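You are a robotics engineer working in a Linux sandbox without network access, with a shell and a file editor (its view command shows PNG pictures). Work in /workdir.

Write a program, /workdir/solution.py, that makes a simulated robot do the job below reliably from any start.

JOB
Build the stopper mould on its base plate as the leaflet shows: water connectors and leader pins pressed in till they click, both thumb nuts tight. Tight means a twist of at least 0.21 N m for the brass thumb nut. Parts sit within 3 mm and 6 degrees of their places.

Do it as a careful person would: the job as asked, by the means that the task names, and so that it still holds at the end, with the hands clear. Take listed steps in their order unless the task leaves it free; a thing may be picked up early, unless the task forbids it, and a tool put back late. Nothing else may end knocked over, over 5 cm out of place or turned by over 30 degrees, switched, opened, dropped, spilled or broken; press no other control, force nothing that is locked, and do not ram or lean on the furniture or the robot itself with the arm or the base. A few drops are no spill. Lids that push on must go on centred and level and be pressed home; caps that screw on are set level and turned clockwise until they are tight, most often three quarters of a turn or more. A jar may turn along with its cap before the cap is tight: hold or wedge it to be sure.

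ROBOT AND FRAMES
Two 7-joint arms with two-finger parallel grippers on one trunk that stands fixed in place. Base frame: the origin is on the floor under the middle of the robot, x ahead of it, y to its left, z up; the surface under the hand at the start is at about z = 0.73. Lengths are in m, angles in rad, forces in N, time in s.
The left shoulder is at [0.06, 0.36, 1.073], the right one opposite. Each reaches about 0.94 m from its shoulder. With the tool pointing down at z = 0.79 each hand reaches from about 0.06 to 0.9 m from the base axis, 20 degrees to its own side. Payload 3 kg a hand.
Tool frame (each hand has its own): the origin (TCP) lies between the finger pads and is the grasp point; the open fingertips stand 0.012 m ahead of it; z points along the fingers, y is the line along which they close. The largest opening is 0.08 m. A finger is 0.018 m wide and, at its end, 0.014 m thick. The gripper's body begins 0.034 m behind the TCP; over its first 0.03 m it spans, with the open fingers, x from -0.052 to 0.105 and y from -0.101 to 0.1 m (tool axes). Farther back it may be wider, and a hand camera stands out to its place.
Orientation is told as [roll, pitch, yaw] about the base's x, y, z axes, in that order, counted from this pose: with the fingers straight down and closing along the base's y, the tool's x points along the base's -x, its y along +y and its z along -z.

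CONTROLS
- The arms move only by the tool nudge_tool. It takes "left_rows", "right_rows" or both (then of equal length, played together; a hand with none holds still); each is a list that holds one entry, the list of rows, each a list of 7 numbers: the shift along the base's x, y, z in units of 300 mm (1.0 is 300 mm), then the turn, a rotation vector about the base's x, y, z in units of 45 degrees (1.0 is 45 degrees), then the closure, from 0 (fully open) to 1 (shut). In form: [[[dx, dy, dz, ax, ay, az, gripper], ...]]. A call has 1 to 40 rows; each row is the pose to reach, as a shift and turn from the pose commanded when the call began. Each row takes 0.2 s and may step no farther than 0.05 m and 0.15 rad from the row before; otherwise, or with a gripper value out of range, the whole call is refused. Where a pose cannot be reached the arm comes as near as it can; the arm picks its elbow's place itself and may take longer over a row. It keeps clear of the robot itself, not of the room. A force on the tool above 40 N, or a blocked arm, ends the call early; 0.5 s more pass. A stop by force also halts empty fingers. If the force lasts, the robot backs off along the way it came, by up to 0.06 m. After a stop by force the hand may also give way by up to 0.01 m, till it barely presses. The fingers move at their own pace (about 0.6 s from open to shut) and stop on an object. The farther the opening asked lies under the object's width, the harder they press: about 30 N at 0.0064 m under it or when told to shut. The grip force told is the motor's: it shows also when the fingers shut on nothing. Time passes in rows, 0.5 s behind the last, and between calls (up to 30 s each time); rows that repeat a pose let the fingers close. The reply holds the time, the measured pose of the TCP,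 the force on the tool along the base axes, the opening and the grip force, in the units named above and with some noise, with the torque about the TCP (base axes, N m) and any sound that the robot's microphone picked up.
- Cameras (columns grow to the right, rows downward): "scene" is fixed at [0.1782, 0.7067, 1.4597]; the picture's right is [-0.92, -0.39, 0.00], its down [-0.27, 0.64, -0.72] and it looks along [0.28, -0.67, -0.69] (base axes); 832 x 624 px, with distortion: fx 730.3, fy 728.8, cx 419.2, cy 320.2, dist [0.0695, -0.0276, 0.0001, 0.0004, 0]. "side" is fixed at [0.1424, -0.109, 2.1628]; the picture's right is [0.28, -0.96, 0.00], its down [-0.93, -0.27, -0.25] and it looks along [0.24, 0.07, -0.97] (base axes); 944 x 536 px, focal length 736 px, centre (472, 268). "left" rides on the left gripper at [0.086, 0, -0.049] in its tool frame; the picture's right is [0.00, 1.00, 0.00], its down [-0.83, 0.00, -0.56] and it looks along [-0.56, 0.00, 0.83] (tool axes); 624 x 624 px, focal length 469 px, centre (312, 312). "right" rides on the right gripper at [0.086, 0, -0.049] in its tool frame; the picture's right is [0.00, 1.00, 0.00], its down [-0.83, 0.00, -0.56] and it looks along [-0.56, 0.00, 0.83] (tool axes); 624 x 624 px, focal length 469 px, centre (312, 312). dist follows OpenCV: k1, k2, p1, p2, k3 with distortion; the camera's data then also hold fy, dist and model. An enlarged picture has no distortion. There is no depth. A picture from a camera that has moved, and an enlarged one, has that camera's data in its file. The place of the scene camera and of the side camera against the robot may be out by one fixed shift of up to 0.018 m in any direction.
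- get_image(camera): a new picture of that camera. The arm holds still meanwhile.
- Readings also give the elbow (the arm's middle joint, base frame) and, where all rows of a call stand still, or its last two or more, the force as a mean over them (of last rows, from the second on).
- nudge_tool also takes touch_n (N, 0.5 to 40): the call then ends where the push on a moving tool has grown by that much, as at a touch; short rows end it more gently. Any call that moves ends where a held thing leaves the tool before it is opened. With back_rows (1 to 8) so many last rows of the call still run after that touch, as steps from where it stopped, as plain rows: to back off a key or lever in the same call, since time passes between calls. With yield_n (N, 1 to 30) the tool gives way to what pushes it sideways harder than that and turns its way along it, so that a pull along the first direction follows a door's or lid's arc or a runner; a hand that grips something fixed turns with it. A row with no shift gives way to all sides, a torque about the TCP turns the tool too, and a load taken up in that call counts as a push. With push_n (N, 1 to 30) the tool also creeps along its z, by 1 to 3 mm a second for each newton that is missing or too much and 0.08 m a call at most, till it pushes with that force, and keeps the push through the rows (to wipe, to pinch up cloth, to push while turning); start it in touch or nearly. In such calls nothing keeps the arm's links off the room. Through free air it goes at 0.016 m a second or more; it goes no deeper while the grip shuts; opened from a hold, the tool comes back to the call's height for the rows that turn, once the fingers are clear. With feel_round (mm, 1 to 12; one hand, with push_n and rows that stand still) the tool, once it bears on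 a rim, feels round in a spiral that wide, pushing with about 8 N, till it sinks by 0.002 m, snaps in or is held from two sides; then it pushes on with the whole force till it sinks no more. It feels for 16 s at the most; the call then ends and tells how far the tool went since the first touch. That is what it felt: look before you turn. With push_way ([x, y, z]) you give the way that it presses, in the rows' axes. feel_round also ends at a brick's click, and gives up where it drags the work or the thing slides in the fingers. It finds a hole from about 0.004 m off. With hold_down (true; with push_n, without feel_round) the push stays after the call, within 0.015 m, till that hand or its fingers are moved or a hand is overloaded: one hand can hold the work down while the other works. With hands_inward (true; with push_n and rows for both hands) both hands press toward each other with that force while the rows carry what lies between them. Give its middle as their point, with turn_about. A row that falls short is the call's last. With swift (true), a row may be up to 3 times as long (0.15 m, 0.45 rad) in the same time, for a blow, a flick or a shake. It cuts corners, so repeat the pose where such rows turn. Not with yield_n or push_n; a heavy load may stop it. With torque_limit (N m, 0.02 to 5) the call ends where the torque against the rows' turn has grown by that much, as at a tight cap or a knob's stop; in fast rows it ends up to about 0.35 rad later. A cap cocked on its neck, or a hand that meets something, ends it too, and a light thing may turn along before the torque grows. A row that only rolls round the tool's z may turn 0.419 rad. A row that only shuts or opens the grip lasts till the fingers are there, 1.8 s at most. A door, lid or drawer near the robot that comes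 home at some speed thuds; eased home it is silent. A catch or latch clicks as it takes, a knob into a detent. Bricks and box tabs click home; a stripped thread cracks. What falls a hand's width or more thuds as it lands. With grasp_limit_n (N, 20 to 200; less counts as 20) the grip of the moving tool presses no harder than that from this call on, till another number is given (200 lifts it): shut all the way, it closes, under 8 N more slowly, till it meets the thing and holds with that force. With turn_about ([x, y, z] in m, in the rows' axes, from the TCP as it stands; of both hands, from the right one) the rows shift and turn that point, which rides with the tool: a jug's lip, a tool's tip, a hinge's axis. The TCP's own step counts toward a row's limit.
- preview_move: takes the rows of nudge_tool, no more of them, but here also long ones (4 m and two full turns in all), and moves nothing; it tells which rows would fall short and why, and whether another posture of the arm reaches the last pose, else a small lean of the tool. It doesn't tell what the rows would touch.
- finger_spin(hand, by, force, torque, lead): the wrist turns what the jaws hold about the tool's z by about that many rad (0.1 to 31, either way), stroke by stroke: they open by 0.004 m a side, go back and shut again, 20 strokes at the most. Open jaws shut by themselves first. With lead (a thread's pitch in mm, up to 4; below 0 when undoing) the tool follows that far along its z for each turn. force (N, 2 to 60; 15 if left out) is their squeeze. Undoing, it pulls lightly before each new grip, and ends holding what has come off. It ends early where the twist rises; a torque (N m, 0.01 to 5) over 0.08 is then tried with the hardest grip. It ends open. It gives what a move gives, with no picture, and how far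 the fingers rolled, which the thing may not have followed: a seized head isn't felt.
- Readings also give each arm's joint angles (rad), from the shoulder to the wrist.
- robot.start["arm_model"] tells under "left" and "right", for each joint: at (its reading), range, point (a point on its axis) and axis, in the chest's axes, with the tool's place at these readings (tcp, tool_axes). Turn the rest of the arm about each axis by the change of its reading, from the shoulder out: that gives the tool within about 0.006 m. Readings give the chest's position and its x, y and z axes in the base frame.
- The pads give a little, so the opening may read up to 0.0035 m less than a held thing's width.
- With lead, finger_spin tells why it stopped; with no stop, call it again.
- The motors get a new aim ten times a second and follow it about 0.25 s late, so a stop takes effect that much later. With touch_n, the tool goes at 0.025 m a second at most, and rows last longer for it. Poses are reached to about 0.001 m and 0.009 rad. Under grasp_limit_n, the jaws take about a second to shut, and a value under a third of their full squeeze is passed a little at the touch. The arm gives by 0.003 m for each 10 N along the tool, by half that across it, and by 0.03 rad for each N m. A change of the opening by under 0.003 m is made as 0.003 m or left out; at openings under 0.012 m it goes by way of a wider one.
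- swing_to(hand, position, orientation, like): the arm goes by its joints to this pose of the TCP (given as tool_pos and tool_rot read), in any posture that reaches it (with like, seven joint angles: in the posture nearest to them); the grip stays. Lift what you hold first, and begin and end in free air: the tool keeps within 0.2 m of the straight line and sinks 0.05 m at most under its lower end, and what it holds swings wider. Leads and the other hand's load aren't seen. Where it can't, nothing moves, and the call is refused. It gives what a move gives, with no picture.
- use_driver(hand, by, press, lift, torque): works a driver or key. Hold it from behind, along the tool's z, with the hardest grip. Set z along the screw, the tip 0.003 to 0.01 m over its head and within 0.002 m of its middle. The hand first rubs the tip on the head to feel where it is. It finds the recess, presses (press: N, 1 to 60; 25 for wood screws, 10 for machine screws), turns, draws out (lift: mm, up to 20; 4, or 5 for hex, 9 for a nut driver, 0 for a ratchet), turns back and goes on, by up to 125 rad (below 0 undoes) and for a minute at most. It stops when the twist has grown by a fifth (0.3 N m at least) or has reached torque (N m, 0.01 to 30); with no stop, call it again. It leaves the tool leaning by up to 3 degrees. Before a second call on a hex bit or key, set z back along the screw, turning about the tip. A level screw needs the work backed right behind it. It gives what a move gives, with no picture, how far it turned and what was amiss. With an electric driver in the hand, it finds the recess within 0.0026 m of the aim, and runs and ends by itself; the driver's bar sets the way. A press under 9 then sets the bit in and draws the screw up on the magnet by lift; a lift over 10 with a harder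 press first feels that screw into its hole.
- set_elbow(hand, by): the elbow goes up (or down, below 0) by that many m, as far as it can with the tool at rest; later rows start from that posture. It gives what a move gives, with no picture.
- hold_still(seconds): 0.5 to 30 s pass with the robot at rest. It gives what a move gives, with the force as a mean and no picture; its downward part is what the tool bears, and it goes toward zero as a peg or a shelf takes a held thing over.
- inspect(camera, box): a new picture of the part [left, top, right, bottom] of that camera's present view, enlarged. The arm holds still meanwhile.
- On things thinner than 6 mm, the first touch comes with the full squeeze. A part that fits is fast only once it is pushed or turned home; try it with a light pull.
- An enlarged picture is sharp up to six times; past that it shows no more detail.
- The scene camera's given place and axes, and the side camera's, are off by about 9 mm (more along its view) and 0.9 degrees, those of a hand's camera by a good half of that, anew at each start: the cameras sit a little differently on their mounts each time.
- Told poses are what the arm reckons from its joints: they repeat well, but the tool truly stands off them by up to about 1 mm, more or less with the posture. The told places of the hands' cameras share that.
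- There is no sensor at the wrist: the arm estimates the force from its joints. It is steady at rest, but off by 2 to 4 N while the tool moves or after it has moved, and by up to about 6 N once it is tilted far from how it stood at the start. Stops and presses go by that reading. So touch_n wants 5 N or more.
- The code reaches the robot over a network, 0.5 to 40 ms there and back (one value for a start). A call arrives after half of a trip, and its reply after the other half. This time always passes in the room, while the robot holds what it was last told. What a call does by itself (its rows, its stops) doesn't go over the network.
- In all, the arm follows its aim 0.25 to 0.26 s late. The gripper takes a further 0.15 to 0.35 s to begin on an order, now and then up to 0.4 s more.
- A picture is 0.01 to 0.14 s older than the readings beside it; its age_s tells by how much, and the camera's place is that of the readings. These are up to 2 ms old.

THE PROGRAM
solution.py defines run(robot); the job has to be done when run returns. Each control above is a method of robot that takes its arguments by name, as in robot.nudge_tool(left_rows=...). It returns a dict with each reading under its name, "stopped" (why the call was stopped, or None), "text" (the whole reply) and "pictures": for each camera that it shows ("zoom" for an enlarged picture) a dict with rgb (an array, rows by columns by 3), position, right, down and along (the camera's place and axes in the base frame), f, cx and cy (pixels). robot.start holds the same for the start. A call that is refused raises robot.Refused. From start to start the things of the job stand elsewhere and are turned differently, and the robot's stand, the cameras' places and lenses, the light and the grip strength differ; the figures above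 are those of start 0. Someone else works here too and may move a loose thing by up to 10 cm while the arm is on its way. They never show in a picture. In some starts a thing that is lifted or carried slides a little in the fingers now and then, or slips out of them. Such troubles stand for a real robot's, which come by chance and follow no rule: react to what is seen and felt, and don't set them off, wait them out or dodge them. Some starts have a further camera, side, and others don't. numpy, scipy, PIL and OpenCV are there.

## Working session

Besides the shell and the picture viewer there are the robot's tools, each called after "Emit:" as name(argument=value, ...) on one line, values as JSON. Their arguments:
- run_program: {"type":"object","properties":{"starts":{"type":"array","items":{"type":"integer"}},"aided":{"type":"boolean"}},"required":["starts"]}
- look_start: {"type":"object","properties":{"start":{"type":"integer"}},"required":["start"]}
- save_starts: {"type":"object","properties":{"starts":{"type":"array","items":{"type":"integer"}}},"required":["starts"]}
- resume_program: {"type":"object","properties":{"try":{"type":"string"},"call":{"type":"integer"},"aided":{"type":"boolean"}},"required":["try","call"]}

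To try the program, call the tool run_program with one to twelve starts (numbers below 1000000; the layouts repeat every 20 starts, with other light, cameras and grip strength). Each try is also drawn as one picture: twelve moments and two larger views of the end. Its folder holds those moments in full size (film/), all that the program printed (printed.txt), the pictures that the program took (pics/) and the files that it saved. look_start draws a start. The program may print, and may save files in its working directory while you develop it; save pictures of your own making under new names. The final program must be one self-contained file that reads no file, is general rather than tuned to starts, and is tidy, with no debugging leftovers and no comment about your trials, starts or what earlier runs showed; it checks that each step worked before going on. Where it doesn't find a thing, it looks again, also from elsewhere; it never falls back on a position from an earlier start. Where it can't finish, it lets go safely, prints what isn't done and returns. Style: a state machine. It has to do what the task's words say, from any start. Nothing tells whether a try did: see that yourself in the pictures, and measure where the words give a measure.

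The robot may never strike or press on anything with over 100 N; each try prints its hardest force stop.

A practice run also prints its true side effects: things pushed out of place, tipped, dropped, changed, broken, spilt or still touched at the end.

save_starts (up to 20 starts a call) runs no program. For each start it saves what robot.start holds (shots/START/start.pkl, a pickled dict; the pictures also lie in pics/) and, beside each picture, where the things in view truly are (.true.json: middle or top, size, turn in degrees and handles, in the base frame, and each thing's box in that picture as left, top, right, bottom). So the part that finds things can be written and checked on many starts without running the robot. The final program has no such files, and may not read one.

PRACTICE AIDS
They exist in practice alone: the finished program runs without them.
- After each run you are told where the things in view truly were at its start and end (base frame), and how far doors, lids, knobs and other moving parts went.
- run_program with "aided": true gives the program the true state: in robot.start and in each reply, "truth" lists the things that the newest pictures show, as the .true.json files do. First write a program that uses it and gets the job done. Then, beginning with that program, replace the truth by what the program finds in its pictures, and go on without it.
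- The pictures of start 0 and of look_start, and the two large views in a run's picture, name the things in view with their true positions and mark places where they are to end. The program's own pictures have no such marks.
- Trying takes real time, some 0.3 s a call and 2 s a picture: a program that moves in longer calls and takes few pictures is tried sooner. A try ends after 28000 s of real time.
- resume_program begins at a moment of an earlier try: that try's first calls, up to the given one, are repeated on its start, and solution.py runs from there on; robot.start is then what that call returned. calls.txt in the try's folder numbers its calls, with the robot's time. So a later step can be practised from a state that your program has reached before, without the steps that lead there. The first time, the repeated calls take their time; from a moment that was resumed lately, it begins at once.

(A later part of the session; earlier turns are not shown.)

```bash
cd /workdir && sed -n 1,300p src/f_plan.py
```

```text
# ---------------------------------------------------------------- planning

LEANS = np.array([0, 15, -15, -22, 30, -30, 45]) * DEG
FINGER_ROOM = 4 * MM
TIP_ROOM = 2.7 * MM
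LEAST_ROOM = np.array([3, 0.5]) * MM
CRUISE = 0.2
BARE_LIFT, SAFE_FROM_EDGE = 6 * MM, 0.1
SHOVE_GAP, SHOVE_STEP, SHOVE_EASE = 3 * MM, 10 * MM, 0.95
ARM_BASE = Turned([(0, 105), (500, 105)])
PLATFORM_EDGE = Block((50, 1000, 75))


@dataclass(eq=False)
class Hold:
    """A way to hold a part: the tool's pose in the part's frame, the width between the pads,
    and the slack that each open finger leaves."""

    tool: np.ndarray
    width: float
    cost: float = 0.0
    slack: float = FINGER_ROOM

    @property
    def opening(self):
        return min(self.width + 2 * self.slack, WIDEST)


@dataclass(eq=False)
class Stance:
    """A hand at a part: its hold, where the part then is, and the arm's posture."""

    hand: Hand
    hold: Hold
    frame: np.ndarray
    posture: np.ndarray
    cost: float

    @property
    def tool(self):
        return self.frame @ self.hold.tool


@dataclass(eq=False)
class Station:
    """A pose of a hand from which the bench was first seen, and that view."""

    hand: Hand
    tool: np.ndarray
    view: View


def holds(thing, for_handover=False):
    """The ways to take a resting thing from above, cheapest first. Those for a handover leave its top free;
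    others may take a lying thing askew or by its ends."""
    shape, frame, grip = thing.kind.shape, thing.straightened().frame, thing.kind.grip * MM
    surface = shape.surface()
    heights = carry(frame, surface)[:, 2]
    if thing.lies:
        centre = carry(frame, Z * (shape.height - grip - FINGERTIP if for_handover else shape.height / 2))
        depth = min(FINGERTIP, centre[2] - heights.min() - TIP_ROOM)
        yaw, leans = heading(frame, 2), LEANS
        ways = [(0, x, -x / 6) for x in (0, -4, -8, -12, -17)] if for_handover else [
            (turn + skew, x, abs(x) / 5 + abs(skew) / 10 + (turn % 180 != 0))
            for turn in range(0, 360, 90 if shape.height < WIDEST else 180) for skew in range(-30, 31, 10)
            for x in ((0, 3, -3, 6, -6) if turn % 180 else (0, 6, -6, 12, -12, 19, -19, 29, -29, 38, -38))]
    else:
        centre, depth = np.r_[thing.middle[:2], heights.max() - grip / 2], grip / 2
        yaw, leans = heading(frame), LEANS[:-1]
        ways = [(0, 0, 0)] if isinstance(shape, Turned) else [
            (turn, x, abs(x) / 12) for turn, half in zip((0, 90), shape.half) for x in (0, 12, -12, 25, -25, 40, -40)
            if abs(x) * MM < 0.65 * half]
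    tilted = isinstance(shape, Block) and gap(frame, thing.frame)[1] > 4 * DEG
    lifts = np.arange(0, grip - 4 * MM, 2.5 * MM) if tilted else [0.0]
    found = []
    for (turn, x, cost), lean, lift in itertools.product(ways, leans, lifts):
        rise = lift + 9 * MM * abs(np.sin(lean)) - depth * (1 - np.cos(lean))
        tool = (inverse(frame) @ shift(*centre) @ spin(Z, yaw + turn * DEG)
                @ tool_down((x * MM, 0, rise), 0, lean) @ shift(z=depth - FINGERTIP))
        between = carry(inverse(tool), surface)
        between = between[between[:, 2] < FINGERTIP]
        inner, outer = (between[np.abs(between[:, 0]) < reach * MM, 1] for reach in (7, 11))
        if len(inner) and np.ptp(outer) - np.ptp(inner) < 3 * MM and np.ptp(outer) < WIDEST - 2 * FINGER_ROOM:
            tool = tool @ shift(y=(outer.max() + outer.min()) / 2)
            cost += lift / MM + np.arccos(min(-(thing.frame @ tool)[2, 2], 1)) / (12 * DEG)
            found += [Hold(tool, np.ptp(outer), cost), Hold(tool, np.ptp(outer), cost + 3, FINGER_ROOM / 2)]
    return sorted(found, key=lambda hold: hold.cost)


def shoves(thing, way):
    """The ways to set shut fingers behind a thing so as to push it along a way, cheapest first."""
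    surface, across = carry(thing.frame, thing.kind.shape.surface()), np.cross(Z, way)
    fingers = hand_boxes(0)[len(BODY_BOXES):]

    def touch(tool):
        """How far the fingers go till they meet the thing."""
        ends = (carry(inverse(tool), surface)[:, None, None] - fingers) / (way @ tool[:3, :3] + 1e-9)
        enter, leave = ends.min(axis=2).max(axis=2), ends.max(axis=2).min(axis=2)
        return enter[enter < leave].min(initial=np.inf)

    heights = np.arange(surface[:, 2].min() + TIP_ROOM, surface[:, 2].max() - 3 * MM, max(np.ptp(surface[:, 2]) / 6, 3 * MM))
    ways = [(abs(side) * 3 + abs(lean) / (25 * DEG) + (turn % 3 > 0) + rank / 2, side, lean, turn, height)
            for side in (0, 0.5, -0.5, 1, -1) for lean in LEANS for turn in range(12) for rank, height in enumerate(heights)]
    for cost, side, lean, turn, height in sorted(ways):
        tool = tool_down(thing.middle + across * side * np.ptp(surface @ across) / 2, np.arctan2(*way[1::-1]) + turn * np.pi / 6, lean)
        tool = shift(z=height - lowest_corners(tool, 0)[1]) @ tool
        reach, overhangs = touch(tool), tool[:3, 2] @ way < -0.4
        if touch(shift(z=3 * MM) @ tool) < reach + 6 * MM:
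            yield Hold(inverse(thing.frame) @ shift(*way * (reach - SHOVE_GAP * (not overhangs))) @ tool, 0.0, cost, 0.0)


def twins(kind, frame):
    """The poses in which a resting part would look the same."""
    thing = Thing(kind, frame)
    if thing.lies:
        return [frame, thing.turned(rotation(Z * np.pi)).frame] if kind.shape.reversible else [frame]
    count = 2 if isinstance(kind.shape, Block) else 18
    return [frame @ spin(Z, 2 * np.pi * i / count) for i in range(count)]


def room(tool, opening, cloud):
    """How far the hand's body and its fingers keep from a cloud of points."""
    boxes = hand_boxes(opening).astype(np.float32)
    local = carry(inverse(tool), cloud).astype(np.float32)
    local = local[np.all((local > [-0.08, -0.12, -0.3]) & (local < [0.13, 0.12, 0.03]), axis=1)]
    beyond = np.maximum(np.abs(local[:, None] - boxes.mean(axis=1)) - np.ptp(boxes, axis=1) / 2, 0)
    distances = np.sqrt(np.einsum("pbk,pbk->pb", beyond, beyond).min(axis=0, initial=1))
    return distances[:len(BODY_BOXES)].min(), distances[len(BODY_BOXES):].min()


def meeting_turn(kind, giving, taking):
    """The turn about a part's axis that gives a second hand's hold most room beside the first, or None."""
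    giver = np.vstack([Block((high - low) / MM).surface() + (low + high) / 2 - Z * abs(high - low) / 2
                       for low, high in np.sort(hand_boxes(giving.width), axis=1)])
    giver = carry(giving.tool, giver)
    turns = [spin(Z, angle * DEG) for angle in range(0, 360, 180 if isinstance(kind.shape, Block) else 90)]
    rooms = np.array([room(turn @ taking.tool, taking.opening, giver) for turn in turns])
    merits = np.where((rooms > [6 * MM, MM]).all(axis=1), rooms[:, 0], 0)
    return turns[merits.argmax()] if merits.any() else None


class Site:
    """What is known of the bench: the assembly, the loose things and the clutter."""

    def __init__(self, base):
        self.base = base
        self.level = base[2, 3] - BASE_PLATE.shape.height
        self.slab = Thing(BASE_PLATE, base @ Assembly.SLAB[1])
        self.built, self.things, self.leads, self.blanks, self.phantoms = [], [], [], [], []
        self.clutter = np.zeros((0, 3))
        self.setbacks, self.stations = [], []
        self.area = None

    @property
    def assembly(self):
        return Assembly([(step.kind.shape, step.place) for step in self.built])

    def mould(self, step=None):
        """The assembly as (shape, pose): as it stands, or as it will when a step comes up."""
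        steps = [each for each in STEPS if each in self.built or step and STEPS.index(each) < STEPS.index(step)]
        members = Assembly([(each.kind.shape, each.place) for each in steps]).members
        return [(shape, self.base @ frame) for shape, frame in members]

    def solids(self, *without, step=None):
        """Everything whose shape is known, as (shape, pose)."""
        return self.mould(step) + [(thing.kind.shape, thing.frame) for thing in self.things if thing not in without]

    @property
    def undone(self):
        return [step for step in STEPS if step not in self.built]

    def step_for(self, kind):
        return next(step for step in self.undone if step.kind is kind)

    @property
    def known(self):
        """Everything whose place is known, as things."""
        posts = [Thing(Kind("post", shape), self.base @ frame) for shape, frame in Assembly.POSTS]
        return [self.slab, *posts, *(Thing(step.kind, self.base @ step.place) for step in self.built), *self.things]

    def lacks(self, kind):
        """How many things of a kind are not accounted for."""
        return kind.count - sum(each.kind is kind for each in (*self.built, *self.things))

    @property
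    def missing(self):
        return [kind for kind in PARTS if self.lacks(kind)]

    def wants(self, thing):
        """Whether a thing is one of the missing ones, and not a known one seen as something else."""
        return self.lacks(thing.kind) > 0 and not any(
            other.encloses(thing.middle, 2 * MM) or other.kind is thing.kind and thing.encloses(other.middle, 2 * MM)
            for other in self.known + [phantom for phantom in self.phantoms if phantom.kind is thing.kind])

    def trust(self, thing):
        """How far a sighting counts: less where it lies under what the first survey found to be clutter."""
        over = self.clutter[self.clutter[:, 2] > thing.top + 10 * MM, :2]
        return 0.6 if self.area is not None and np.any(np.linalg.norm(over - thing.middle[:2], axis=1) < 6 * MM) else 1.0

    def admit(self, thing):
        if self.wants(thing):
            self.things.append(thing)
            self.clutter = self.clutter[~thing.encloses(self.clutter, 16 * MM)]

    def doubt(self, thing):
        """Makes a thing a lead, the first to be followed up."""
        self.things.remove(thing)
        self.leads.append(Thing(thing.kind, thing.frame, 1.0))

    def update(self, views, upset, earlier=()):
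        """Takes in wide views. What they no longer bear out, and where missing things may be, become leads.
        Given earlier views from the same places, missing things are looked for where something has changed."""
        for thing in [thing for thing in self.things if thing.kind in PARTS]:
            others = solids_near(self.solids(thing), thing.middle)
            corners = carry(thing.frame, thing.kind.shape.corners(0))
            clear = nearest_views([view for view in views if view.shows(corners, others).mean() > 0.7], thing.middle)
            if clear and graded(thing.kind, thing.frame, clear, others).score < PLAUSIBLE:
                self.doubt(thing)
        if not self.missing:
            return
        fresh = [view.since(before) for view, before in zip(views, earlier)] or views
        overview = Overview([view.apart_from(self.solids()) for view in fresh] if upset else fresh, self.level, self.area)
        dev_masks(overview.views)  # DEV
        kinds = [kind for kind in (*PARTS, PIN_RACK, LONG_RACK) if self.lacks(kind)]
        blocks = [lead for kind in kinds if isinstance(kind.shape, Block)
                  for lead in overview.leads(kind, self.known, upset and kind in PARTS)]
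        for lead in sorted(blocks, key=by_score, reverse=True):
            if lead.score > (SURE if not upset or lead.kind not in PARTS else 1):
                self.admit(lead)
        for rack, pocket in itertools.product([thing for thing in self.things if thing.kind is PIN_RACK], PIN_POCKETS):
            pin = settle(Thing(EJECTOR_PIN, rack.frame @ pocket), views, 2 * MM, [(rack.kind.shape, rack.frame)])
            if pin.score > PLAUSIBLE:
                self.admit(pin)
            elif pin.score > FAINT:
                self.leads.append(Thing(EJECTOR_PIN, pin.frame, SURE))
        self.leads += blocks + [lead for kind in kinds if isinstance(kind.shape, Turned) and self.lacks(kind)
                                for lead in overview.leads(kind, self.known, upset)]

    def next_leads(self):
        """Takes the likeliest lead off the list, with the others at that spot. Spots that drew a blank come later."""
        self.leads = sorted((lead for lead in self.leads if self.wants(lead)),
                            key=lambda lead: -lead.score * self.trust(lead) * 0.6 ** sum(map(lead.matches, self.blanks)))
        same = [lead for lead in self.leads if lead.matches(self.leads[0])]
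        self.leads = [lead for lead in self.leads if lead not in same]
        return same[:3]

    def base_in(self, view, step, frame):
        """The base plate's pose as one view has it; the step's part at its pose is in the way."""
        ways = freedoms([(X, MM), (Y, MM), (Z, 0.5 * MM)], [(Z, 0.003)])
        return fit(self.assembly, self.base, [view], ways, 2 * MM, [(step.kind.shape, frame)],
                   carry(self.base, step.place[:3, 3]))

    def seating(self, step, view):
        """The step's part as a view shows it on its guides, and its height above its place."""
        shape = step.kind.shape
        base = self.base_in(view, step, self.base @ step.place)
        others = [(member, base @ frame) for member, frame in self.assembly.members]
        seat = base @ step.place

        def merit(frame):
            return support(shape, frame, [view], 0.5 * MM, others)[0] - 0.05 * (frame[2, 3] - seat[2, 3] > 2 * MM)

        ways = freedoms([(X, 0.3 * MM), (Y, 0.3 * MM), (Z, MM)], [(X, 0.02), (Y, 0.02), (Z, 0.01)])
        found = max((fit(shape, seat @ shift(z=rise * MM), [view], ways, 2 * MM, others)
                     for rise in range(0, int(step.mouth - step.z) + 3, 3)), key=merit)
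        dev_view("check", view, [(shape, found)], f"score {merit(found):.2f} shift {(found[:3, 3] - seat[:3, 3]) * 1e3} tilt {gap(found, seat)[1] / DEG:.1f} base {(seat - self.base @ step.place)[:3, 3] * 1e3}", others)  # DEV
        frame = faced(Thing(step.kind, found), [view], others).frame
        return Thing(step.kind, self.base @ inverse(base) @ frame, merit(frame)), found[2, 3] - seat[2, 3]

    def add_clutter(self, points):
        """Takes in points seen on other things, with the columns under them."""
        cell = 8 * MM
        columns = [points[points[:, 2] > self.level + drop] - Z * drop for drop in np.arange(0, 0.1, cell)]
        self.clutter = np.unique(np.rint(np.vstack([self.clutter, *columns]) / cell), axis=0) * cell

    @contextlib.contextmanager
    def risking(self, hand, tool):
        """Notes a hand's pose as a setback, unless what is done there goes well."""
        self.setbacks.append((hand, tool))
        yield
        self.setbacks.pop()

    def penalty(self, hand, tool):
        """What speaks against a hand's pose, after troubles at that spot."""
        gaps = [gap(tool, failed) for each, failed in self.setbacks if each is hand]
        return sum(1.5 + 3 * (angle < 0.25) for distance, angle in gaps if distance < 0.03)

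    def cloud(self, *without, step=None):
        solids = self.solids(*without, step=step)
        return np.vstack([self.clutter] + [carry(frame, shape.surface()) for shape, frame in solids])

    def cruise(self, start, end, hang=0.0):
        """The height at which the tool passes over everything between two poses."""
        cloud = self.cloud()
        a, way = start[:2, 3], end[:2, 3] - start[:2, 3]
        along = np.clip((cloud[:, :2] - a) @ way / (way @ way + 1e-9), 0, 1)
        near = np.linalg.norm(cloud[:, :2] - a - along[:, None] * way, axis=1) < 0.16
        return max(cloud[near, 2].max(initial=0) + 0.05 + hang, self.level + CRUISE)
```

```bash
cd /workdir && sed -n 300,582p src/f_plan.py
```

```text
        return max(cloud[near, 2].max(initial=0) + 0.05 + hang, self.level + CRUISE)

    def gains(self, thing, way):
        """How much more in the open a thing would be after each step for which it can be pushed along a way."""
        surface, cloud = carry(thing.frame, thing.kind.shape.surface()), self.cloud(thing)
        cloud = cloud[cloud[:, 2] > surface[:, 2].min() + 3 * MM]
        wanted = np.interp(cloud[:, 2] - surface[:, 2].min(), (0.02, 0.05), (0.04, 0.12))
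        clutter, others = cKDTree(self.clutter), [other for other in self.known if other is not thing]
        found, limits = [], None
        for moved in np.arange(17) * SHOVE_STEP:
            points, middle = surface + way * moved, thing.middle + way * moved
            margins = np.array([clutter.query(points)[0].min() - 4 * MM, middle[0] - self.base[0, 3] + 0.12,
                                cv2.pointPolygonTest(self.area, middle[:2], True) + 0.03,
                                -sum(other.encloses(points, -1.5 * MM).sum() for other in others)])
            limits = np.minimum(margins, 0) - MM if limits is None else limits
            if np.any(margins < limits):
                break
            found.append(np.min(np.linalg.norm((cloud - middle)[:, :2], axis=1) / wanted, initial=1) - moved)
        return np.array(found) - found[0]

    def free_spots(self, thing, avoid=None):
        """Roomy poses among the parts for a thing, the best first, and if asked well away from another."""
        shape, straight = thing.kind.shape, thing.straightened().frame
        foot = np.r_[thing.middle[:2], carry(straight, shape.corners(0))[:, 2].min()]
        spots = np.array(list(itertools.product(*map(np.arange, self.area.min(axis=0), self.area.max(axis=0), (0.015, 0.015)))))
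        limits = np.array([cv2.pointPolygonTest(self.area, spot, True) for spot in spots]) - shape.half.max() / 2
        if avoid is not None:
            limits = np.minimum(limits, np.linalg.norm(spots - avoid.middle[:2], axis=1) - 0.15)
        spots, limits = spots[limits > 0], limits[limits > 0]
        taken = cKDTree(np.unique(self.cloud(thing)[:, :2].round(2), axis=0))
        options = []
        for yaw in np.arange(8 if thing.lies else 4 if thing.has_heading else 1) * np.pi / 4:
            turned = spin(Z, yaw) @ shift(*-foot) @ straight
            covered = np.unique(carry(turned, shape.surface())[:, :2].round(2), axis=0)
            space = np.minimum(taken.query(spots[:, None] + covered)[0].min(axis=1, initial=0.05), limits + 0.01)
            merits = (space - 0.06 * np.linalg.norm(spots - thing.middle[:2], axis=1)
                      - 0.12 * np.maximum(self.base[0, 3] - 0.05 - spots[:, 0], 0))
            chosen = []
            for i in np.argsort(-merits):
                if space[i] > 0.01 and len(chosen) < 4 and all(np.linalg.norm(spots[i] - spots[k]) > 0.05 for k in chosen):
                    chosen.append(i)
            options += [(merits[i], shift(*spots[i], self.level) @ turned) for i in chosen]
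        return [frame for _, frame in sorted(options, key=lambda option: -option[0])]


class Planner:
    """Chooses hands, holds and postures that keep clear of everything on the site."""

    def __init__(self, site, hands):
        self.site, self.hands, self.accessible = site, hands, []
        self.body = np.vstack([carry(shift(*hand.arm.points[0, :2], 0.7), ARM_BASE.surface()[::15]) for hand in hands]
                              + [carry(shift(0.1, 0, 0.7), PLATFORM_EDGE.surface()[::9])])

    def is_clear(self, tool, opening, cloud):
        """Whether the hand keeps off the bench and off a cloud of points."""
        return (np.all(lowest_corners(tool, opening) - self.site.level > LEAST_ROOM)
                and np.all(room(tool, opening, cloud) > LEAST_ROOM))

    def stances(self, kind, hold, frame, cloud, rises=(0.0,), alike=True, arm_room=0.015):
        """For each hand the best stance at a part, if need be some way above its pose."""
        cloud = np.vstack([cloud, self.body])
        cloud = cloud[np.linalg.norm(cloud[:, :2] - frame[:2, 3], axis=1) < 0.24]
        best = {}
        for twin in twins(kind, frame) if alike else [frame]:
            rise = next((rise for rise in rises if self.is_clear(shift(z=rise) @ twin @ hold.tool, hold.opening, cloud)), None)
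            if rise is None:
                continue
            tool = shift(z=rise) @ twin @ hold.tool
            body, fingers = room(tool, hold.opening, cloud)
            cost = rise / (10 * MM) + 2 * max(1 - body / (15 * MM), 0) + 3 * max(1 - fingers / (5 * MM), 0)
            for hand in self.hands:
                if hand in best and best[hand].cost <= cost:
                    continue
                posture = hand.arm.solve(tool)
                if (posture is None or hand.arm.room(posture, cloud) < arm_room
                        or hand.arm.follow(raised(tool, self.site.level + CRUISE + 0.04), posture) is None):
                    continue
                total = cost + 2 * hand.arm.strain(posture) + self.site.penalty(hand, tool)
                if hand not in best or total < best[hand].cost:
                    best[hand] = Stance(hand, hold, shift(z=rise) @ twin, posture, total)
        return best

    def placings(self, step, hold, cloud):
        """The stances that bring a part to its place, or so far onto its guides that it slides down them."""
        rises = np.arange(0, step.mouth - step.z - 6 if step.finish == "lay" else 0, 2) * MM
        return self.stances(step.kind, hold, self.site.base @ step.place, cloud, rises if len(rises) else (0.0,))

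    def direct(self, thing, step, cloud):
        """The stances for taking an upright part and placing it with the same hand."""
        best, lowest = None, np.inf
        for hold in holds(thing):
            if hold.cost + 1.5 > lowest:
                break
            takings = self.stances(thing.kind, hold, thing.frame, cloud)
            placings = self.placings(step, hold, cloud) if takings else {}
            for hand in takings.keys() & placings.keys():
                cost = hold.cost + takings[hand].cost + placings[hand].cost
                if cost < lowest:
                    best, lowest = (takings[hand], placings[hand]), cost
        return best, lowest

    def via_handover(self, thing, step, cloud):
        """The stances for taking a part with one hand and placing it with the other."""
        best, lowest, placings = None, np.inf, {}
        upright = [hold for hold in holds(Thing(thing.kind, pose())) if hold.tool[2, 2] < -0.999]
        for hold in holds(thing, True):
            if hold.cost + 1.5 > lowest:
                break
            for taking in self.stances(thing.kind, hold, thing.frame, cloud).values():
                other = next((other for other in upright if meeting_turn(thing.kind, hold, other) is not None), None)
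                if other is not None and other not in placings:
                    placings[other] = self.placings(step, other, cloud)
                for placing in placings.get(other, {}).values():
                    cost = 1 + hold.cost + other.cost + taking.cost + placing.cost
                    if placing.hand is not taking.hand and cost < lowest:
                        best, lowest = (taking, placing), cost
        return best, lowest

    def meeting(self, giver, giving, taker, taking):
        """The pose of a part at which two hands hold it with ease; their tools are given in its frame."""
        apart = unit(giving[:3, 2] - taking[:3, 2])
        options = []
        for roll in np.arange(12) * np.pi / 6:
            frame = (shift(0.45, 0, self.site.level + 0.28) @ spin(Y, roll)
                     @ pose(align(apart, -giver.sign * Y)) @ shift(*-giving[:3, 3]))
            tools = frame @ giving, frame @ taking
            postures = [hand.arm.solve(tool) if tool[2, 2] < 0.1 else None for hand, tool in zip((giver, taker), tools)]
            if all(posture is not None for posture in postures):
                options.append((giver.arm.strain(postures[0]) + taker.arm.strain(postures[1]), frame))
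        if not options:
            raise Trouble("the hands cannot meet")
        return min(options, key=lambda option: option[0])[1]

    def plan(self, thing, without=None):
        """The stances for taking and for placing a thing when its turn comes, or None, and their cost."""
        step = self.site.step_for(thing.kind)
        cloud = self.site.cloud(without or thing, step=step)
        return self.direct(thing, step, cloud) if thing.stands else self.via_handover(thing, step, cloud)

    def resting(self, thing, hold, hand, avoid=None):
        """The stance that sets a held thing down on a free spot where it is easy to take again."""
        cloud, options = self.site.cloud(thing), []
        for frame in self.site.free_spots(thing, avoid):
            stance = self.stances(thing.kind, hold, frame, cloud).get(hand)
            again, cost = self.plan(Thing(thing.kind, frame), thing) if stance else (None, None)
            options += [(stance.cost + cost, stance)] if again else []
            if len(options) == 4:
                break
        return min(options, key=lambda option: option[0])[1] if options else None

    def off_edge(self, thing, stance):
        """The shift that takes a round part, barely lifted, away from the bench's edge as far as the way is clear."""
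        shape, cloud = thing.kind.shape, np.vstack([self.site.cloud(thing), self.body])
        cloud = cloud[np.linalg.norm((cloud - thing.middle)[:, :2], axis=1) < 0.35]
        surface, others = carry(thing.frame, shape.surface()), cKDTree(cloud)
        ahead = self.site.base[0, 3] - SAFE_FROM_EDGE - thing.middle[0] if isinstance(shape, Turned) else 0

        def is_free(way):
            tool = shift(*way) @ stance.tool
            posture = stance.hand.arm.follow(tool, stance.posture)
            return (others.query(surface + way)[0].min() > 8 * MM and min(room(tool, stance.hold.width, cloud)) > 8 * MM
                    and posture is not None and stance.hand.arm.room(posture, cloud) > 0.015)

        runs = [list(itertools.takewhile(is_free, np.outer(np.arange(0.01, ahead, 0.01), (1, slope, 0)) + Z * BARE_LIFT))
                for slope in (0, 0.5, -0.5, 1, -1)]
        longest = max(runs, key=len)
        return longest[-1] if len(longest) > 1 else np.zeros(3)

    def inward(self, thing, stance, moved):
        """A round part that drops near the bench's edge may roll off it, so it is kept low till it is beside the mould.

        Returns the tool's poses for that, after a first shift; none where the part is safe or the way is not clear."""
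        site, hand, shape = self.site, stance.hand, thing.kind.shape
        middle, start = thing.middle + moved * [1, 1, 0], shift(*moved[:2]) @ stance.tool
        ahead, across = site.base[:2, 3] - middle[:2]
        if isinstance(shape, Block) or ahead < 0.05 or site.slab.encloses(middle * [1, 1, 0] + Z * site.level, MM):
            return []
        side = hand.sign if abs(across) < 0.1 else -np.sign(across)
        way = np.array([ahead, across + side * max(abs(across), 0.24), 0])
        cloud = np.vstack([site.cloud(thing), self.body])
        cloud = cloud[np.linalg.norm((cloud - middle - way / 2)[:, :2], axis=1) < np.linalg.norm(way) / 2 + 0.15]
        swept = np.vstack([cloud - way * share for share in np.linspace(0, 1, 20)])
        under = swept[np.linalg.norm((swept - middle)[:, :2], axis=1) < shape.half.max() + 0.02, 2]
        for rise in np.arange(under.max(initial=site.level + 0.028) + 0.012 - site.level, 0.12, 0.01):
            tools = [shift(*way * share + Z * rise) @ start for share in (0, 0.5, 1)]
            if min(room(tools[0], stance.hold.width, swept)) > 0.012:
                postures = [hand.arm.follow(tool, stance.posture) for tool in tools]
                return tools[::2] if all(posture is not None and hand.arm.strain(posture) < 3 for posture in postures) else []
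        return []

    def takings(self, thing, cloud):
        """A few of the best stances for taking a thing anyhow."""
        found = []
        for hold in holds(thing):
            if len(found) >= 3 and hold.cost + 1 > found[2].cost + found[2].hold.cost:
                break
            found += self.stances(thing.kind, hold, thing.frame, cloud).values()
            found.sort(key=lambda stance: stance.cost + stance.hold.cost)
        return found[:3]

    def aside(self, thing, avoid=None):
        """The stances for moving a thing to a better spot, or None."""
        for taking in self.takings(thing, self.site.cloud(thing)):
            placing = self.resting(thing, taking.hold, taking.hand, avoid)
            if placing is not None:
                return taking, placing
        return None

    def shoving(self, thing):
        """The stance of shut fingers behind a thing, and the way to push it further into the open; or None.

        Clutter is mapped on the safe side, so next to the thing the fingers may feel their way into some of it."""
        site, best, highest = self.site, None, 0.02
        yaw = heading(thing.frame, 2 if isinstance(thing.kind.shape, Turned) else 0)
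        cloud = np.vstack([site.cloud(thing), self.body])
        giving = np.zeros((len(cloud), 1))
        giving[:len(site.clutter), 0] = thing.encloses(site.clutter, 0.06)
        near = np.linalg.norm((cloud - thing.middle)[:, :2], axis=1) < 0.35
        for give, turn in itertools.product(np.arange(4 if giving.any() else 1) * 6 * MM, range(16)):
            way = spin(Z, yaw + turn * np.pi / 8)[:3, 0]
            merits = site.gains(thing, way) * 0.9 ** ((turn % 4 > 0) + give / (1.5 * MM))
            options = self.pushes(thing, way, merits, (cloud - giving * way * give)[near], highest)
            for merit, stance, distance in itertools.islice(options, 8):
                if merit > highest:
                    best, highest = (stance, way * (distance + SHOVE_GAP)), merit
        return best

    def pushes(self, thing, way, merits, cloud, least):
        """Clear runs for pushing a thing along a way, as (merit, stance, distance). Each step has its merit."""
        for hold in shoves(thing, way) if merits.max() > least else ():
            worths = merits * SHOVE_EASE ** hold.cost
            if worths.max() < least:
                break
            tools = [shift(*way * SHOVE_STEP * i) @ thing.frame @ hold.tool for i in range(worths.argmax() + 1)]
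            worths = worths[:len(list(itertools.takewhile(lambda tool: self.is_clear(tool, 0.0, cloud), tools)))]
            if worths.max(initial=0) > least:
                for stance in self.stances(thing.kind, hold, thing.frame, cloud, alike=False, arm_room=0.0).values():
                    if stance.hand.arm.follow(tools[worths.argmax()], stance.posture) is not None:
                        yield worths.max() * SHOVE_EASE ** stance.cost, stance, worths.argmax() * SHOVE_STEP

    def tapping(self, thing, step):
        """The best stance from which shut fingers press on the high end of a plate cocked on its guides, or None."""
        shape, cloud = thing.kind.shape, self.site.cloud()
        spots = np.array([(x, y, 0) for x in np.linspace(-1, 1, 7) for y in (-1, 0, 1)]) * (shape.half - 9 * MM) + Z * shape.height
        heights = carry(thing.frame, spots)[:, 2]
        found = []
        for spot, height in itertools.compress(zip(spots, heights), heights > heights.mean()):
            for quarter, lean in itertools.product(range(4), LEANS[LEANS >= 0]):
                tool = tool_down(spot + Z * 9 * MM * np.sin(lean), quarter * np.pi / 2, lean) @ shift(z=-FINGERTIP)
                cost = (heights.max() - height) / MM + abs(spot[1]) / (10 * MM) + lean / (12 * DEG)
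                found += self.stances(thing.kind, Hold(tool, 0.0, cost, 0.0), self.site.base @ step.place, cloud, alike=False).values()
        return min(found, key=lambda stance: stance.cost + stance.hold.cost, default=None)

    def foresight(self):
        """A part that the growing mould would shut in, with the stances for moving it away; or None."""
        site = self.site
        parts = [thing for thing in site.things if thing.kind in PARTS]
        for thing in parts:
            step = site.step_for(thing.kind)
            if step is site.undone[0] or thing in self.accessible or not site.slab.encloses(thing.middle, 0.12):
                continue
            if self.takings(thing, site.cloud(*parts, step=step)):
                self.accessible.append(thing)
            elif stances := self.aside(thing):
                return thing, stances
        return None

    def clearing(self, things):
        """What to move first so that one of these things can be put in: itself, or a part in its way.

        Returns that thing and its stances, or None."""
        for thing in things:
            if stances := self.aside(thing):
                return thing, stances
        for thing in things:
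            gaps = {other: np.linalg.norm(carry(other.frame, other.kind.shape.surface()) - thing.middle, axis=1).min()
                    for other in self.site.things if other is not thing and other.kind in PARTS and other.kind is not EJECTOR_PIN}
            near = sorted((other for other in gaps if gaps[other] < 0.12), key=gaps.get)
            if near and (self.takings(thing, self.site.cloud(thing, *near)) or not self.shoving(thing)):
                for other in near:
                    if stances := self.aside(other, thing):
                        return other, stances
        return None
```

```bash
cd /workdir && sed -n 1,300p src/g_build.py
```

```text
# ---------------------------------------------------------------- the job

LOOKOUTS = ((0.36, 0.08), (0.36, -0.15), (0.36, 0.3), (0.55, 0.08), (0.55, -0.15), (0.25, 0.08))
CALIBRATION_VIEWS = (((-0.03, 0.06), 0, (25, 15)), ((0.03, -0.06), 0, (-10, 5, 20)), ((0, 0.02), 70, (10, 0)),
                     ((0, -0.03), -90, (-5, 5)), ((0, 0.03), -90, (30, 20)), ((0.02, 0), -165, (15, 5)))
SURVEY_STATIONS = ((0.06, 0.12, 10), (0.06, 0.38, 10), (-0.14, 0.38, 20), (-0.14, 0.12, 20))
CLOSE_VIEWS = (((50, 25, 0), (15, 0)), ((-50, -25, 110, -110), (15, 0)), ((0, 20, -20), (-10, 40)))
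LOOK_GAP = 0.07
HOVER_GAP = 0.014
ASIDE_AIMS = np.array([(0, 0), (1.3, 0), (-1.3, 0), (0, 1.3), (0, -1.3), (2.6, 0), (-2.6, 0)])
FREE_RUN_ENDS = {"lay": 0.0, "press": 7.5 * MM, "screw": 11.5 * MM}
PRESS_STEP = 2.5 * MM
PRESS_FORCE = 30
SEATED = 2.8 * MM
NUT_GRIP = 6.5 * MM
PITCH = 1.5 * MM
TWIST, LEAST_TWIST = 0.3, 0.24
RUNNING_SQUEEZE, TIGHTENING_SQUEEZE = 15, 45
ATTEMPTS = 10


class Builder:
    """The state machine. Each state is a method that returns the next one."""

    def __init__(self, robot):
        self.robot = robot
        self.hands = [Hand(robot, side) for side in ("left", "right")]
        self.site = self.planner = None
        self.thing = self.taking = self.placing = None
        self.carrier = self.held = self.rest = None
        self.moving_aside = self.over_place = self.fast = False
        self.last_seen = self.left_to_go = None
        self.attempts = self.choices = self.misses = self.surveys = 0
        self.further_looks, self.candidates = [self.survey], []

    def run(self, state):
        while state is not None:
            try:
                checkpoint(self, state)  # DEV
                state = state()
            except (Trouble, self.robot.Refused) as trouble:
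                print(f"{state.__name__}: {trouble}")
                state = self.recover

    @property
    def step(self):
        return self.site.undone[0]

    # ------------------------------------------------------------ getting about

    def other(self, hand):
        return self.hands[hand is self.hands[0]]

    def park(self, hand):
        if gap(hand.aim, hand.home)[0] > 0.01:
            if self.site is not None:
                self.rise(hand, self.site.cruise(hand.aim, hand.home))
            hand.swing(hand.home)

    def rise(self, hand, height):
        if hand.aim[2, 3] < height - 0.01:
            hand.move(raised(hand.aim, height))

    def travel(self, hand, goal, posture=None, hang=0.0):
        """Goes up, across and comes to rest above a goal."""
        self.park(self.other(hand))
        height = self.site.cruise(hand.aim, goal, hang)
        self.rise(hand, height)
        hand.swing(raised(goal, height), posture)

    def descend(self, hand, goal):
        """Comes down from there: by feel, once a trouble may have left something in the way."""
        hand.move(goal, **{"touch_n": 10} if self.attempts or self.site.missing else {})

    def glance(self, hand, tools, *zoom):
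        """A picture from the first of some poses that the arm reaches with ease, or None."""
        if hand.opening < WIDEST:
            hand.grip(WIDEST)
        for tool in tools:
            posture = hand.arm.solve(tool)
            if posture is not None and hand.arm.strain(posture) < 2.5:
                try:
                    hand.swing(tool, posture)
                    return hand.look(*zoom)
                except Trouble as trouble:
                    print(trouble)
        return None

    def close_views(self, thing):
        """Enlarged pictures of a thing from above whatever stands near: from two sides, or three if it went astray."""
        hand = self.hand_at(thing.middle)
        views = []
        for yaws, leans in CLOSE_VIEWS[:2 if self.site.area is None else 3]:
            tools = [looking_at(thing.middle, distance, yaw * DEG, lean * DEG)
                     for yaw in yaws for lean in leans for distance in (0.3, 0.35, 0.4, 0.45)]
            views.append(self.glance(hand, (tool for tool in tools if tool[2, 3] > self.site.cruise(hand.aim, tool) - 0.01),
                                     thing.middle, thing.kind.shape.half.max() + 0.025))
        return [view for view in views if view]

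    def hand_at(self, point):
        """The hand on a point's side, raised and with the other one out of its way."""
        hand = self.hands[int(point[1] < min(self.site.base[1, 3], 0.1))]
        self.park(self.other(hand))
        self.rise(hand, self.site.level + CRUISE)
        return hand

    def glance_down(self, hand, x, y, height, lean=20):
        return self.glance(hand, [camera_at(np.array([x, y, height]), 0, (lean + more) * DEG)
                                  for more in (0, -10, 10, -20)])

    # ------------------------------------------------------------ states: finding things

    def locate_base(self):
        """Finds the base plate and, from it, how each camera sits on its hand."""
        base = None
        for x, y in LOOKOUTS:
            hand = self.hands[y < 0]
            self.park(self.other(hand))
            view = self.glance_down(hand, x, y, 1.2 - 0.03 * self.attempts)
            base = view and find_ports(view, 0.746)
            if base is not None:
                break
        else:
            raise Trouble("the base plate is not to be seen")
        middle = carry(base, Y * Assembly.SLAB[1][1, 3])
        views = {}
        for hand in self.hands:
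            self.park(self.other(hand))
            found = [self.glance(hand, [looking_at(middle + [x, y * hand.sign, 0], 0.31 + 0.02 * self.attempts,
                                                   yaw * hand.sign * DEG, lean * DEG) for lean in leans])
                     for (x, y), yaw, leans in CALIBRATION_VIEWS]
            views[hand] = [view for view in found if view]
        result = calibrate(views, base)
        if result is None:
            raise Trouble("too few pictures show the base plate clearly")
        self.site = Site(result[0])
        self.last_seen = self.site.slab.middle
        self.planner = Planner(self.site, self.hands)
        for hand, mount in result[1].items():
            hand.mount = mount
        return self.survey

    def survey(self):
        """Looks over the whole bench, and maps the parts and whatever else stands there."""
        site = self.site
        x, y = site.base[:2, 3] + 0.06 * min(self.surveys, 1) * np.array([np.cos(self.surveys), np.sin(2 * self.surveys)])
        pairs = []
        for hand in sorted(self.hands, key=lambda each: gap(each.aim, each.home)[0] < 0.01):
            self.park(self.other(hand))
            self.rise(hand, site.level + CRUISE)
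            for dx, dy, lean in SURVEY_STATIONS:
                pair = [self.glance_down(hand, x + dx + step, y + (dy + step) * hand.sign, site.level + 0.36, lean)
                        for step in (0, 0.04)]
                pairs.append([view for view in pair if view])
                if self.surveys == 0 and pair[1]:
                    site.stations.append(Station(hand, hand.aim, pair[1]))
        site.update(sum(pairs, []), upset=self.surveys > 0)
        if self.surveys == 0:
            for pair in pairs:
                if len(pair) == 2:
                    site.add_clutter(relief(*pair, site.level, site.solids()))
        self.surveys += 1
        return self.examine

    def revisit(self, stations):
        """Takes pictures of the first survey again, to see what has changed."""
        seen = []
        for station in sorted(stations, key=lambda each: (gap(each.hand.aim, each.hand.home)[0] < 0.01, each.hand.side)):
            self.park(self.other(station.hand))
            self.rise(station.hand, self.site.level + CRUISE)
            view = self.glance(station.hand, [station.tool])
            seen += [(view, station.view)] if view else []
        if seen:
            views, earlier = zip(*seen)
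            self.site.update(views, True, earlier)
        return self.examine

    def search(self):
        """Looks again around the place where something was moved or went amiss."""
        self.further_looks, self.candidates = [self.search_wide, self.survey], []
        spot = np.r_[self.last_seen[:2], self.site.level]
        return self.revisit(sorted(self.site.stations, key=lambda each: np.linalg.norm(
            each.view.project(spot) - each.view.centre + [0, 60]))[:3])

    def check_pins(self):
        """Sees whether a mishap has upset an ejector pin. They stand loose till the red plate holds them."""
        site = self.site
        if site.built and site.built[-1].kind is EJECTOR_PIN:
            views = self.close_views(Thing(EJECTOR_PIN, site.base @ site.built[-1].place))
            for step in [step for step in site.built if step.kind is EJECTOR_PIN and views]:
                pin = Thing(EJECTOR_PIN, site.base @ step.place)
                others = [(shape, frame) for shape, frame in site.solids() if gap(frame, pin.frame)[0] > MM]
                print("    pin", step.x, [round(float(settle(pin, [view], 2 * MM, others).score), 2) for view in views])  # DEV
                if max(settle(pin, [view], 2 * MM, others).score for view in views) < PLAUSIBLE:
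                    print("check_pins: an ejector pin no longer stands at its place")
                    site.built.remove(step)
        return self.search

    def search_wide(self):
        return self.revisit(self.site.stations)

    def examine(self):
        """Follows up the leads with close pictures, till all parts are found or only poor leads are left."""
        site, poor = self.site, []
        while leads := site.next_leads():
            if poor.count(leads[0].kind) < 3 + self.attempts / 2:
                others = solids_near(site.solids(), leads[0].middle)
                views = [view.apart_from(others) for view in self.close_views(leads[0])]
                thing = locate(leads, views, others, site.level)
                thing.score *= site.trust(thing) * (1 if len(views) > 1 else 0.8)
                dev_view("exam", views[0], [(thing.kind.shape, thing.frame)], f"{thing.kind.name} lead {leads[0].score:.2f} score {thing.score:.2f} at {thing.middle * 1e3} rise {thing.frame[2, 2]:.2f} moved {(thing.middle - leads[0].middle) * 1e3}") if views else None  # DEV
                if thing.score > CLEAR:
                    site.admit(thing)
                else:
                    poor.append(thing.kind)
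                    self.candidates.append(thing)
                    site.blanks += leads[:1] * int(thing.score < PLAUSIBLE)
        needed = SURE if self.further_looks else max(SURE - 0.04 * (self.attempts + 1), PLAUSIBLE)
        for thing in sorted(self.candidates, key=by_score, reverse=True):
            if thing.score > needed:
                site.admit(thing)
        if site.area is None:
            site.area = cv2.convexHull(np.vstack([thing.footprint() for thing in site.known]))[:, 0]
        dev_survey(self, None)  # DEV
        return self.further_looks.pop(0) if site.missing and self.further_looks else self.choose

    # ------------------------------------------------------------ states: getting hold of a part

    def choose(self):
        """Chooses the part for the next step and how to handle it."""
        self.choices += 1
        if not self.site.undone or self.choices > 2 * ATTEMPTS:
            return self.finish
        things = [thing for thing in self.site.things if thing.kind is self.step.kind]
        if not things:
            raise Trouble(f"no {self.step.kind.name} is to be seen")
        (stances, _), self.thing = min(((self.planner.plan(thing), thing) for thing in things),
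                                       key=lambda option: option[0][1])
        early = self.planner.foresight() if self.attempts < ATTEMPTS / 2 else None
        self.moving_aside = early is not None or stances is None
        if self.moving_aside:
            self.thing, stances = early or self.planner.clearing(things) or (self.thing, None)
        self.last_seen = self.thing.middle
        if stances is None:
            return self.shove
        self.taking, self.placing = stances
        return self.take

    def shove(self):
        """Pushes a part that the fingers cannot get round along the bench, into the open."""
        thing = self.thing
        stance, way = self.planner.shoving(thing) or (None, None)
        if stance is None:
            self.site.doubt(thing)
            raise Trouble(f"there is no way to take the {thing.kind.name}")
        hand, above = stance.hand, shift(z=LOOK_GAP) @ stance.tool
        self.site.setbacks.append((hand, stance.tool))
        self.travel(hand, above, stance.posture)
        hand.opening = 0.0
        self.descend(hand, above)
        self.site.doubt(thing)
        if not hand.glide(stance.tool, stride=5 * MM, touch_n=8):
            hand.ease()
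        hand.glide(shift(*way) @ hand.aim, stride=5 * MM, touch_n=15)
        hand.back_off(LOOK_GAP * Z - SHOVE_GAP * unit(way))
        self.last_seen = thing.middle + way
        return self.search

    def sight(self, hand):
        """Looks at the chosen part from close by, and returns how its pose is to be corrected."""
        thing = self.thing
        view = hand.look(thing.middle, thing.kind.shape.half.max() + 0.015) if thing.lies else hand.look()
        others = solids_near(self.site.solids(thing), thing.middle)
        seen = faced(settle_around(thing, [view], others), [view], others)
        dev_view("take", view, [(thing.kind.shape, seen.frame)], f"score {seen.score:.2f} edges {support(thing.kind.shape, seen.frame, [view], 0.6 * MM, others, True)[0]:.2f} moved {(seen.middle - thing.middle) * 1e3} turn {gap(seen.frame, thing.frame)[1] / DEG:.1f}")  # DEV
        needed = PLAUSIBLE if gap(seen.frame, thing.frame)[0] < 2.5 * MM else SURE
        if likeness(thing.kind.shape, seen.frame, view, others)[0] < needed:
            self.site.doubt(thing)
            raise Trouble(f"the {thing.kind.name} is not where it was")
        return seen.frame @ inverse(thing.frame)

    def take(self):
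        """Looks at the part from close by, grips it and lifts it."""
        thing, stance = self.thing, self.taking
        hand, above = stance.hand, shift(z=LOOK_GAP) @ stance.tool
        off_edge = self.planner.off_edge(thing, stance)
        inward = self.planner.inward(thing, stance, off_edge)
        with self.site.risking(hand, stance.tool):
            self.travel(hand, above, stance.posture)
            hand.opening = stance.hold.opening + 0.02 * (stance.hold.opening < WIDEST - 0.02)
            self.descend(hand, above)
        change = self.sight(hand)
        thing.frame, tool = change @ thing.frame, change @ stance.tool
        if np.greater(gap(tool, stance.tool), (5 * MM, 8 * DEG)).any():
            return self.choose
        hand.opening = stance.hold.opening
        with self.site.risking(hand, tool):
            hand.move(shift(z=LOOK_GAP - 0.01) @ tool)
```

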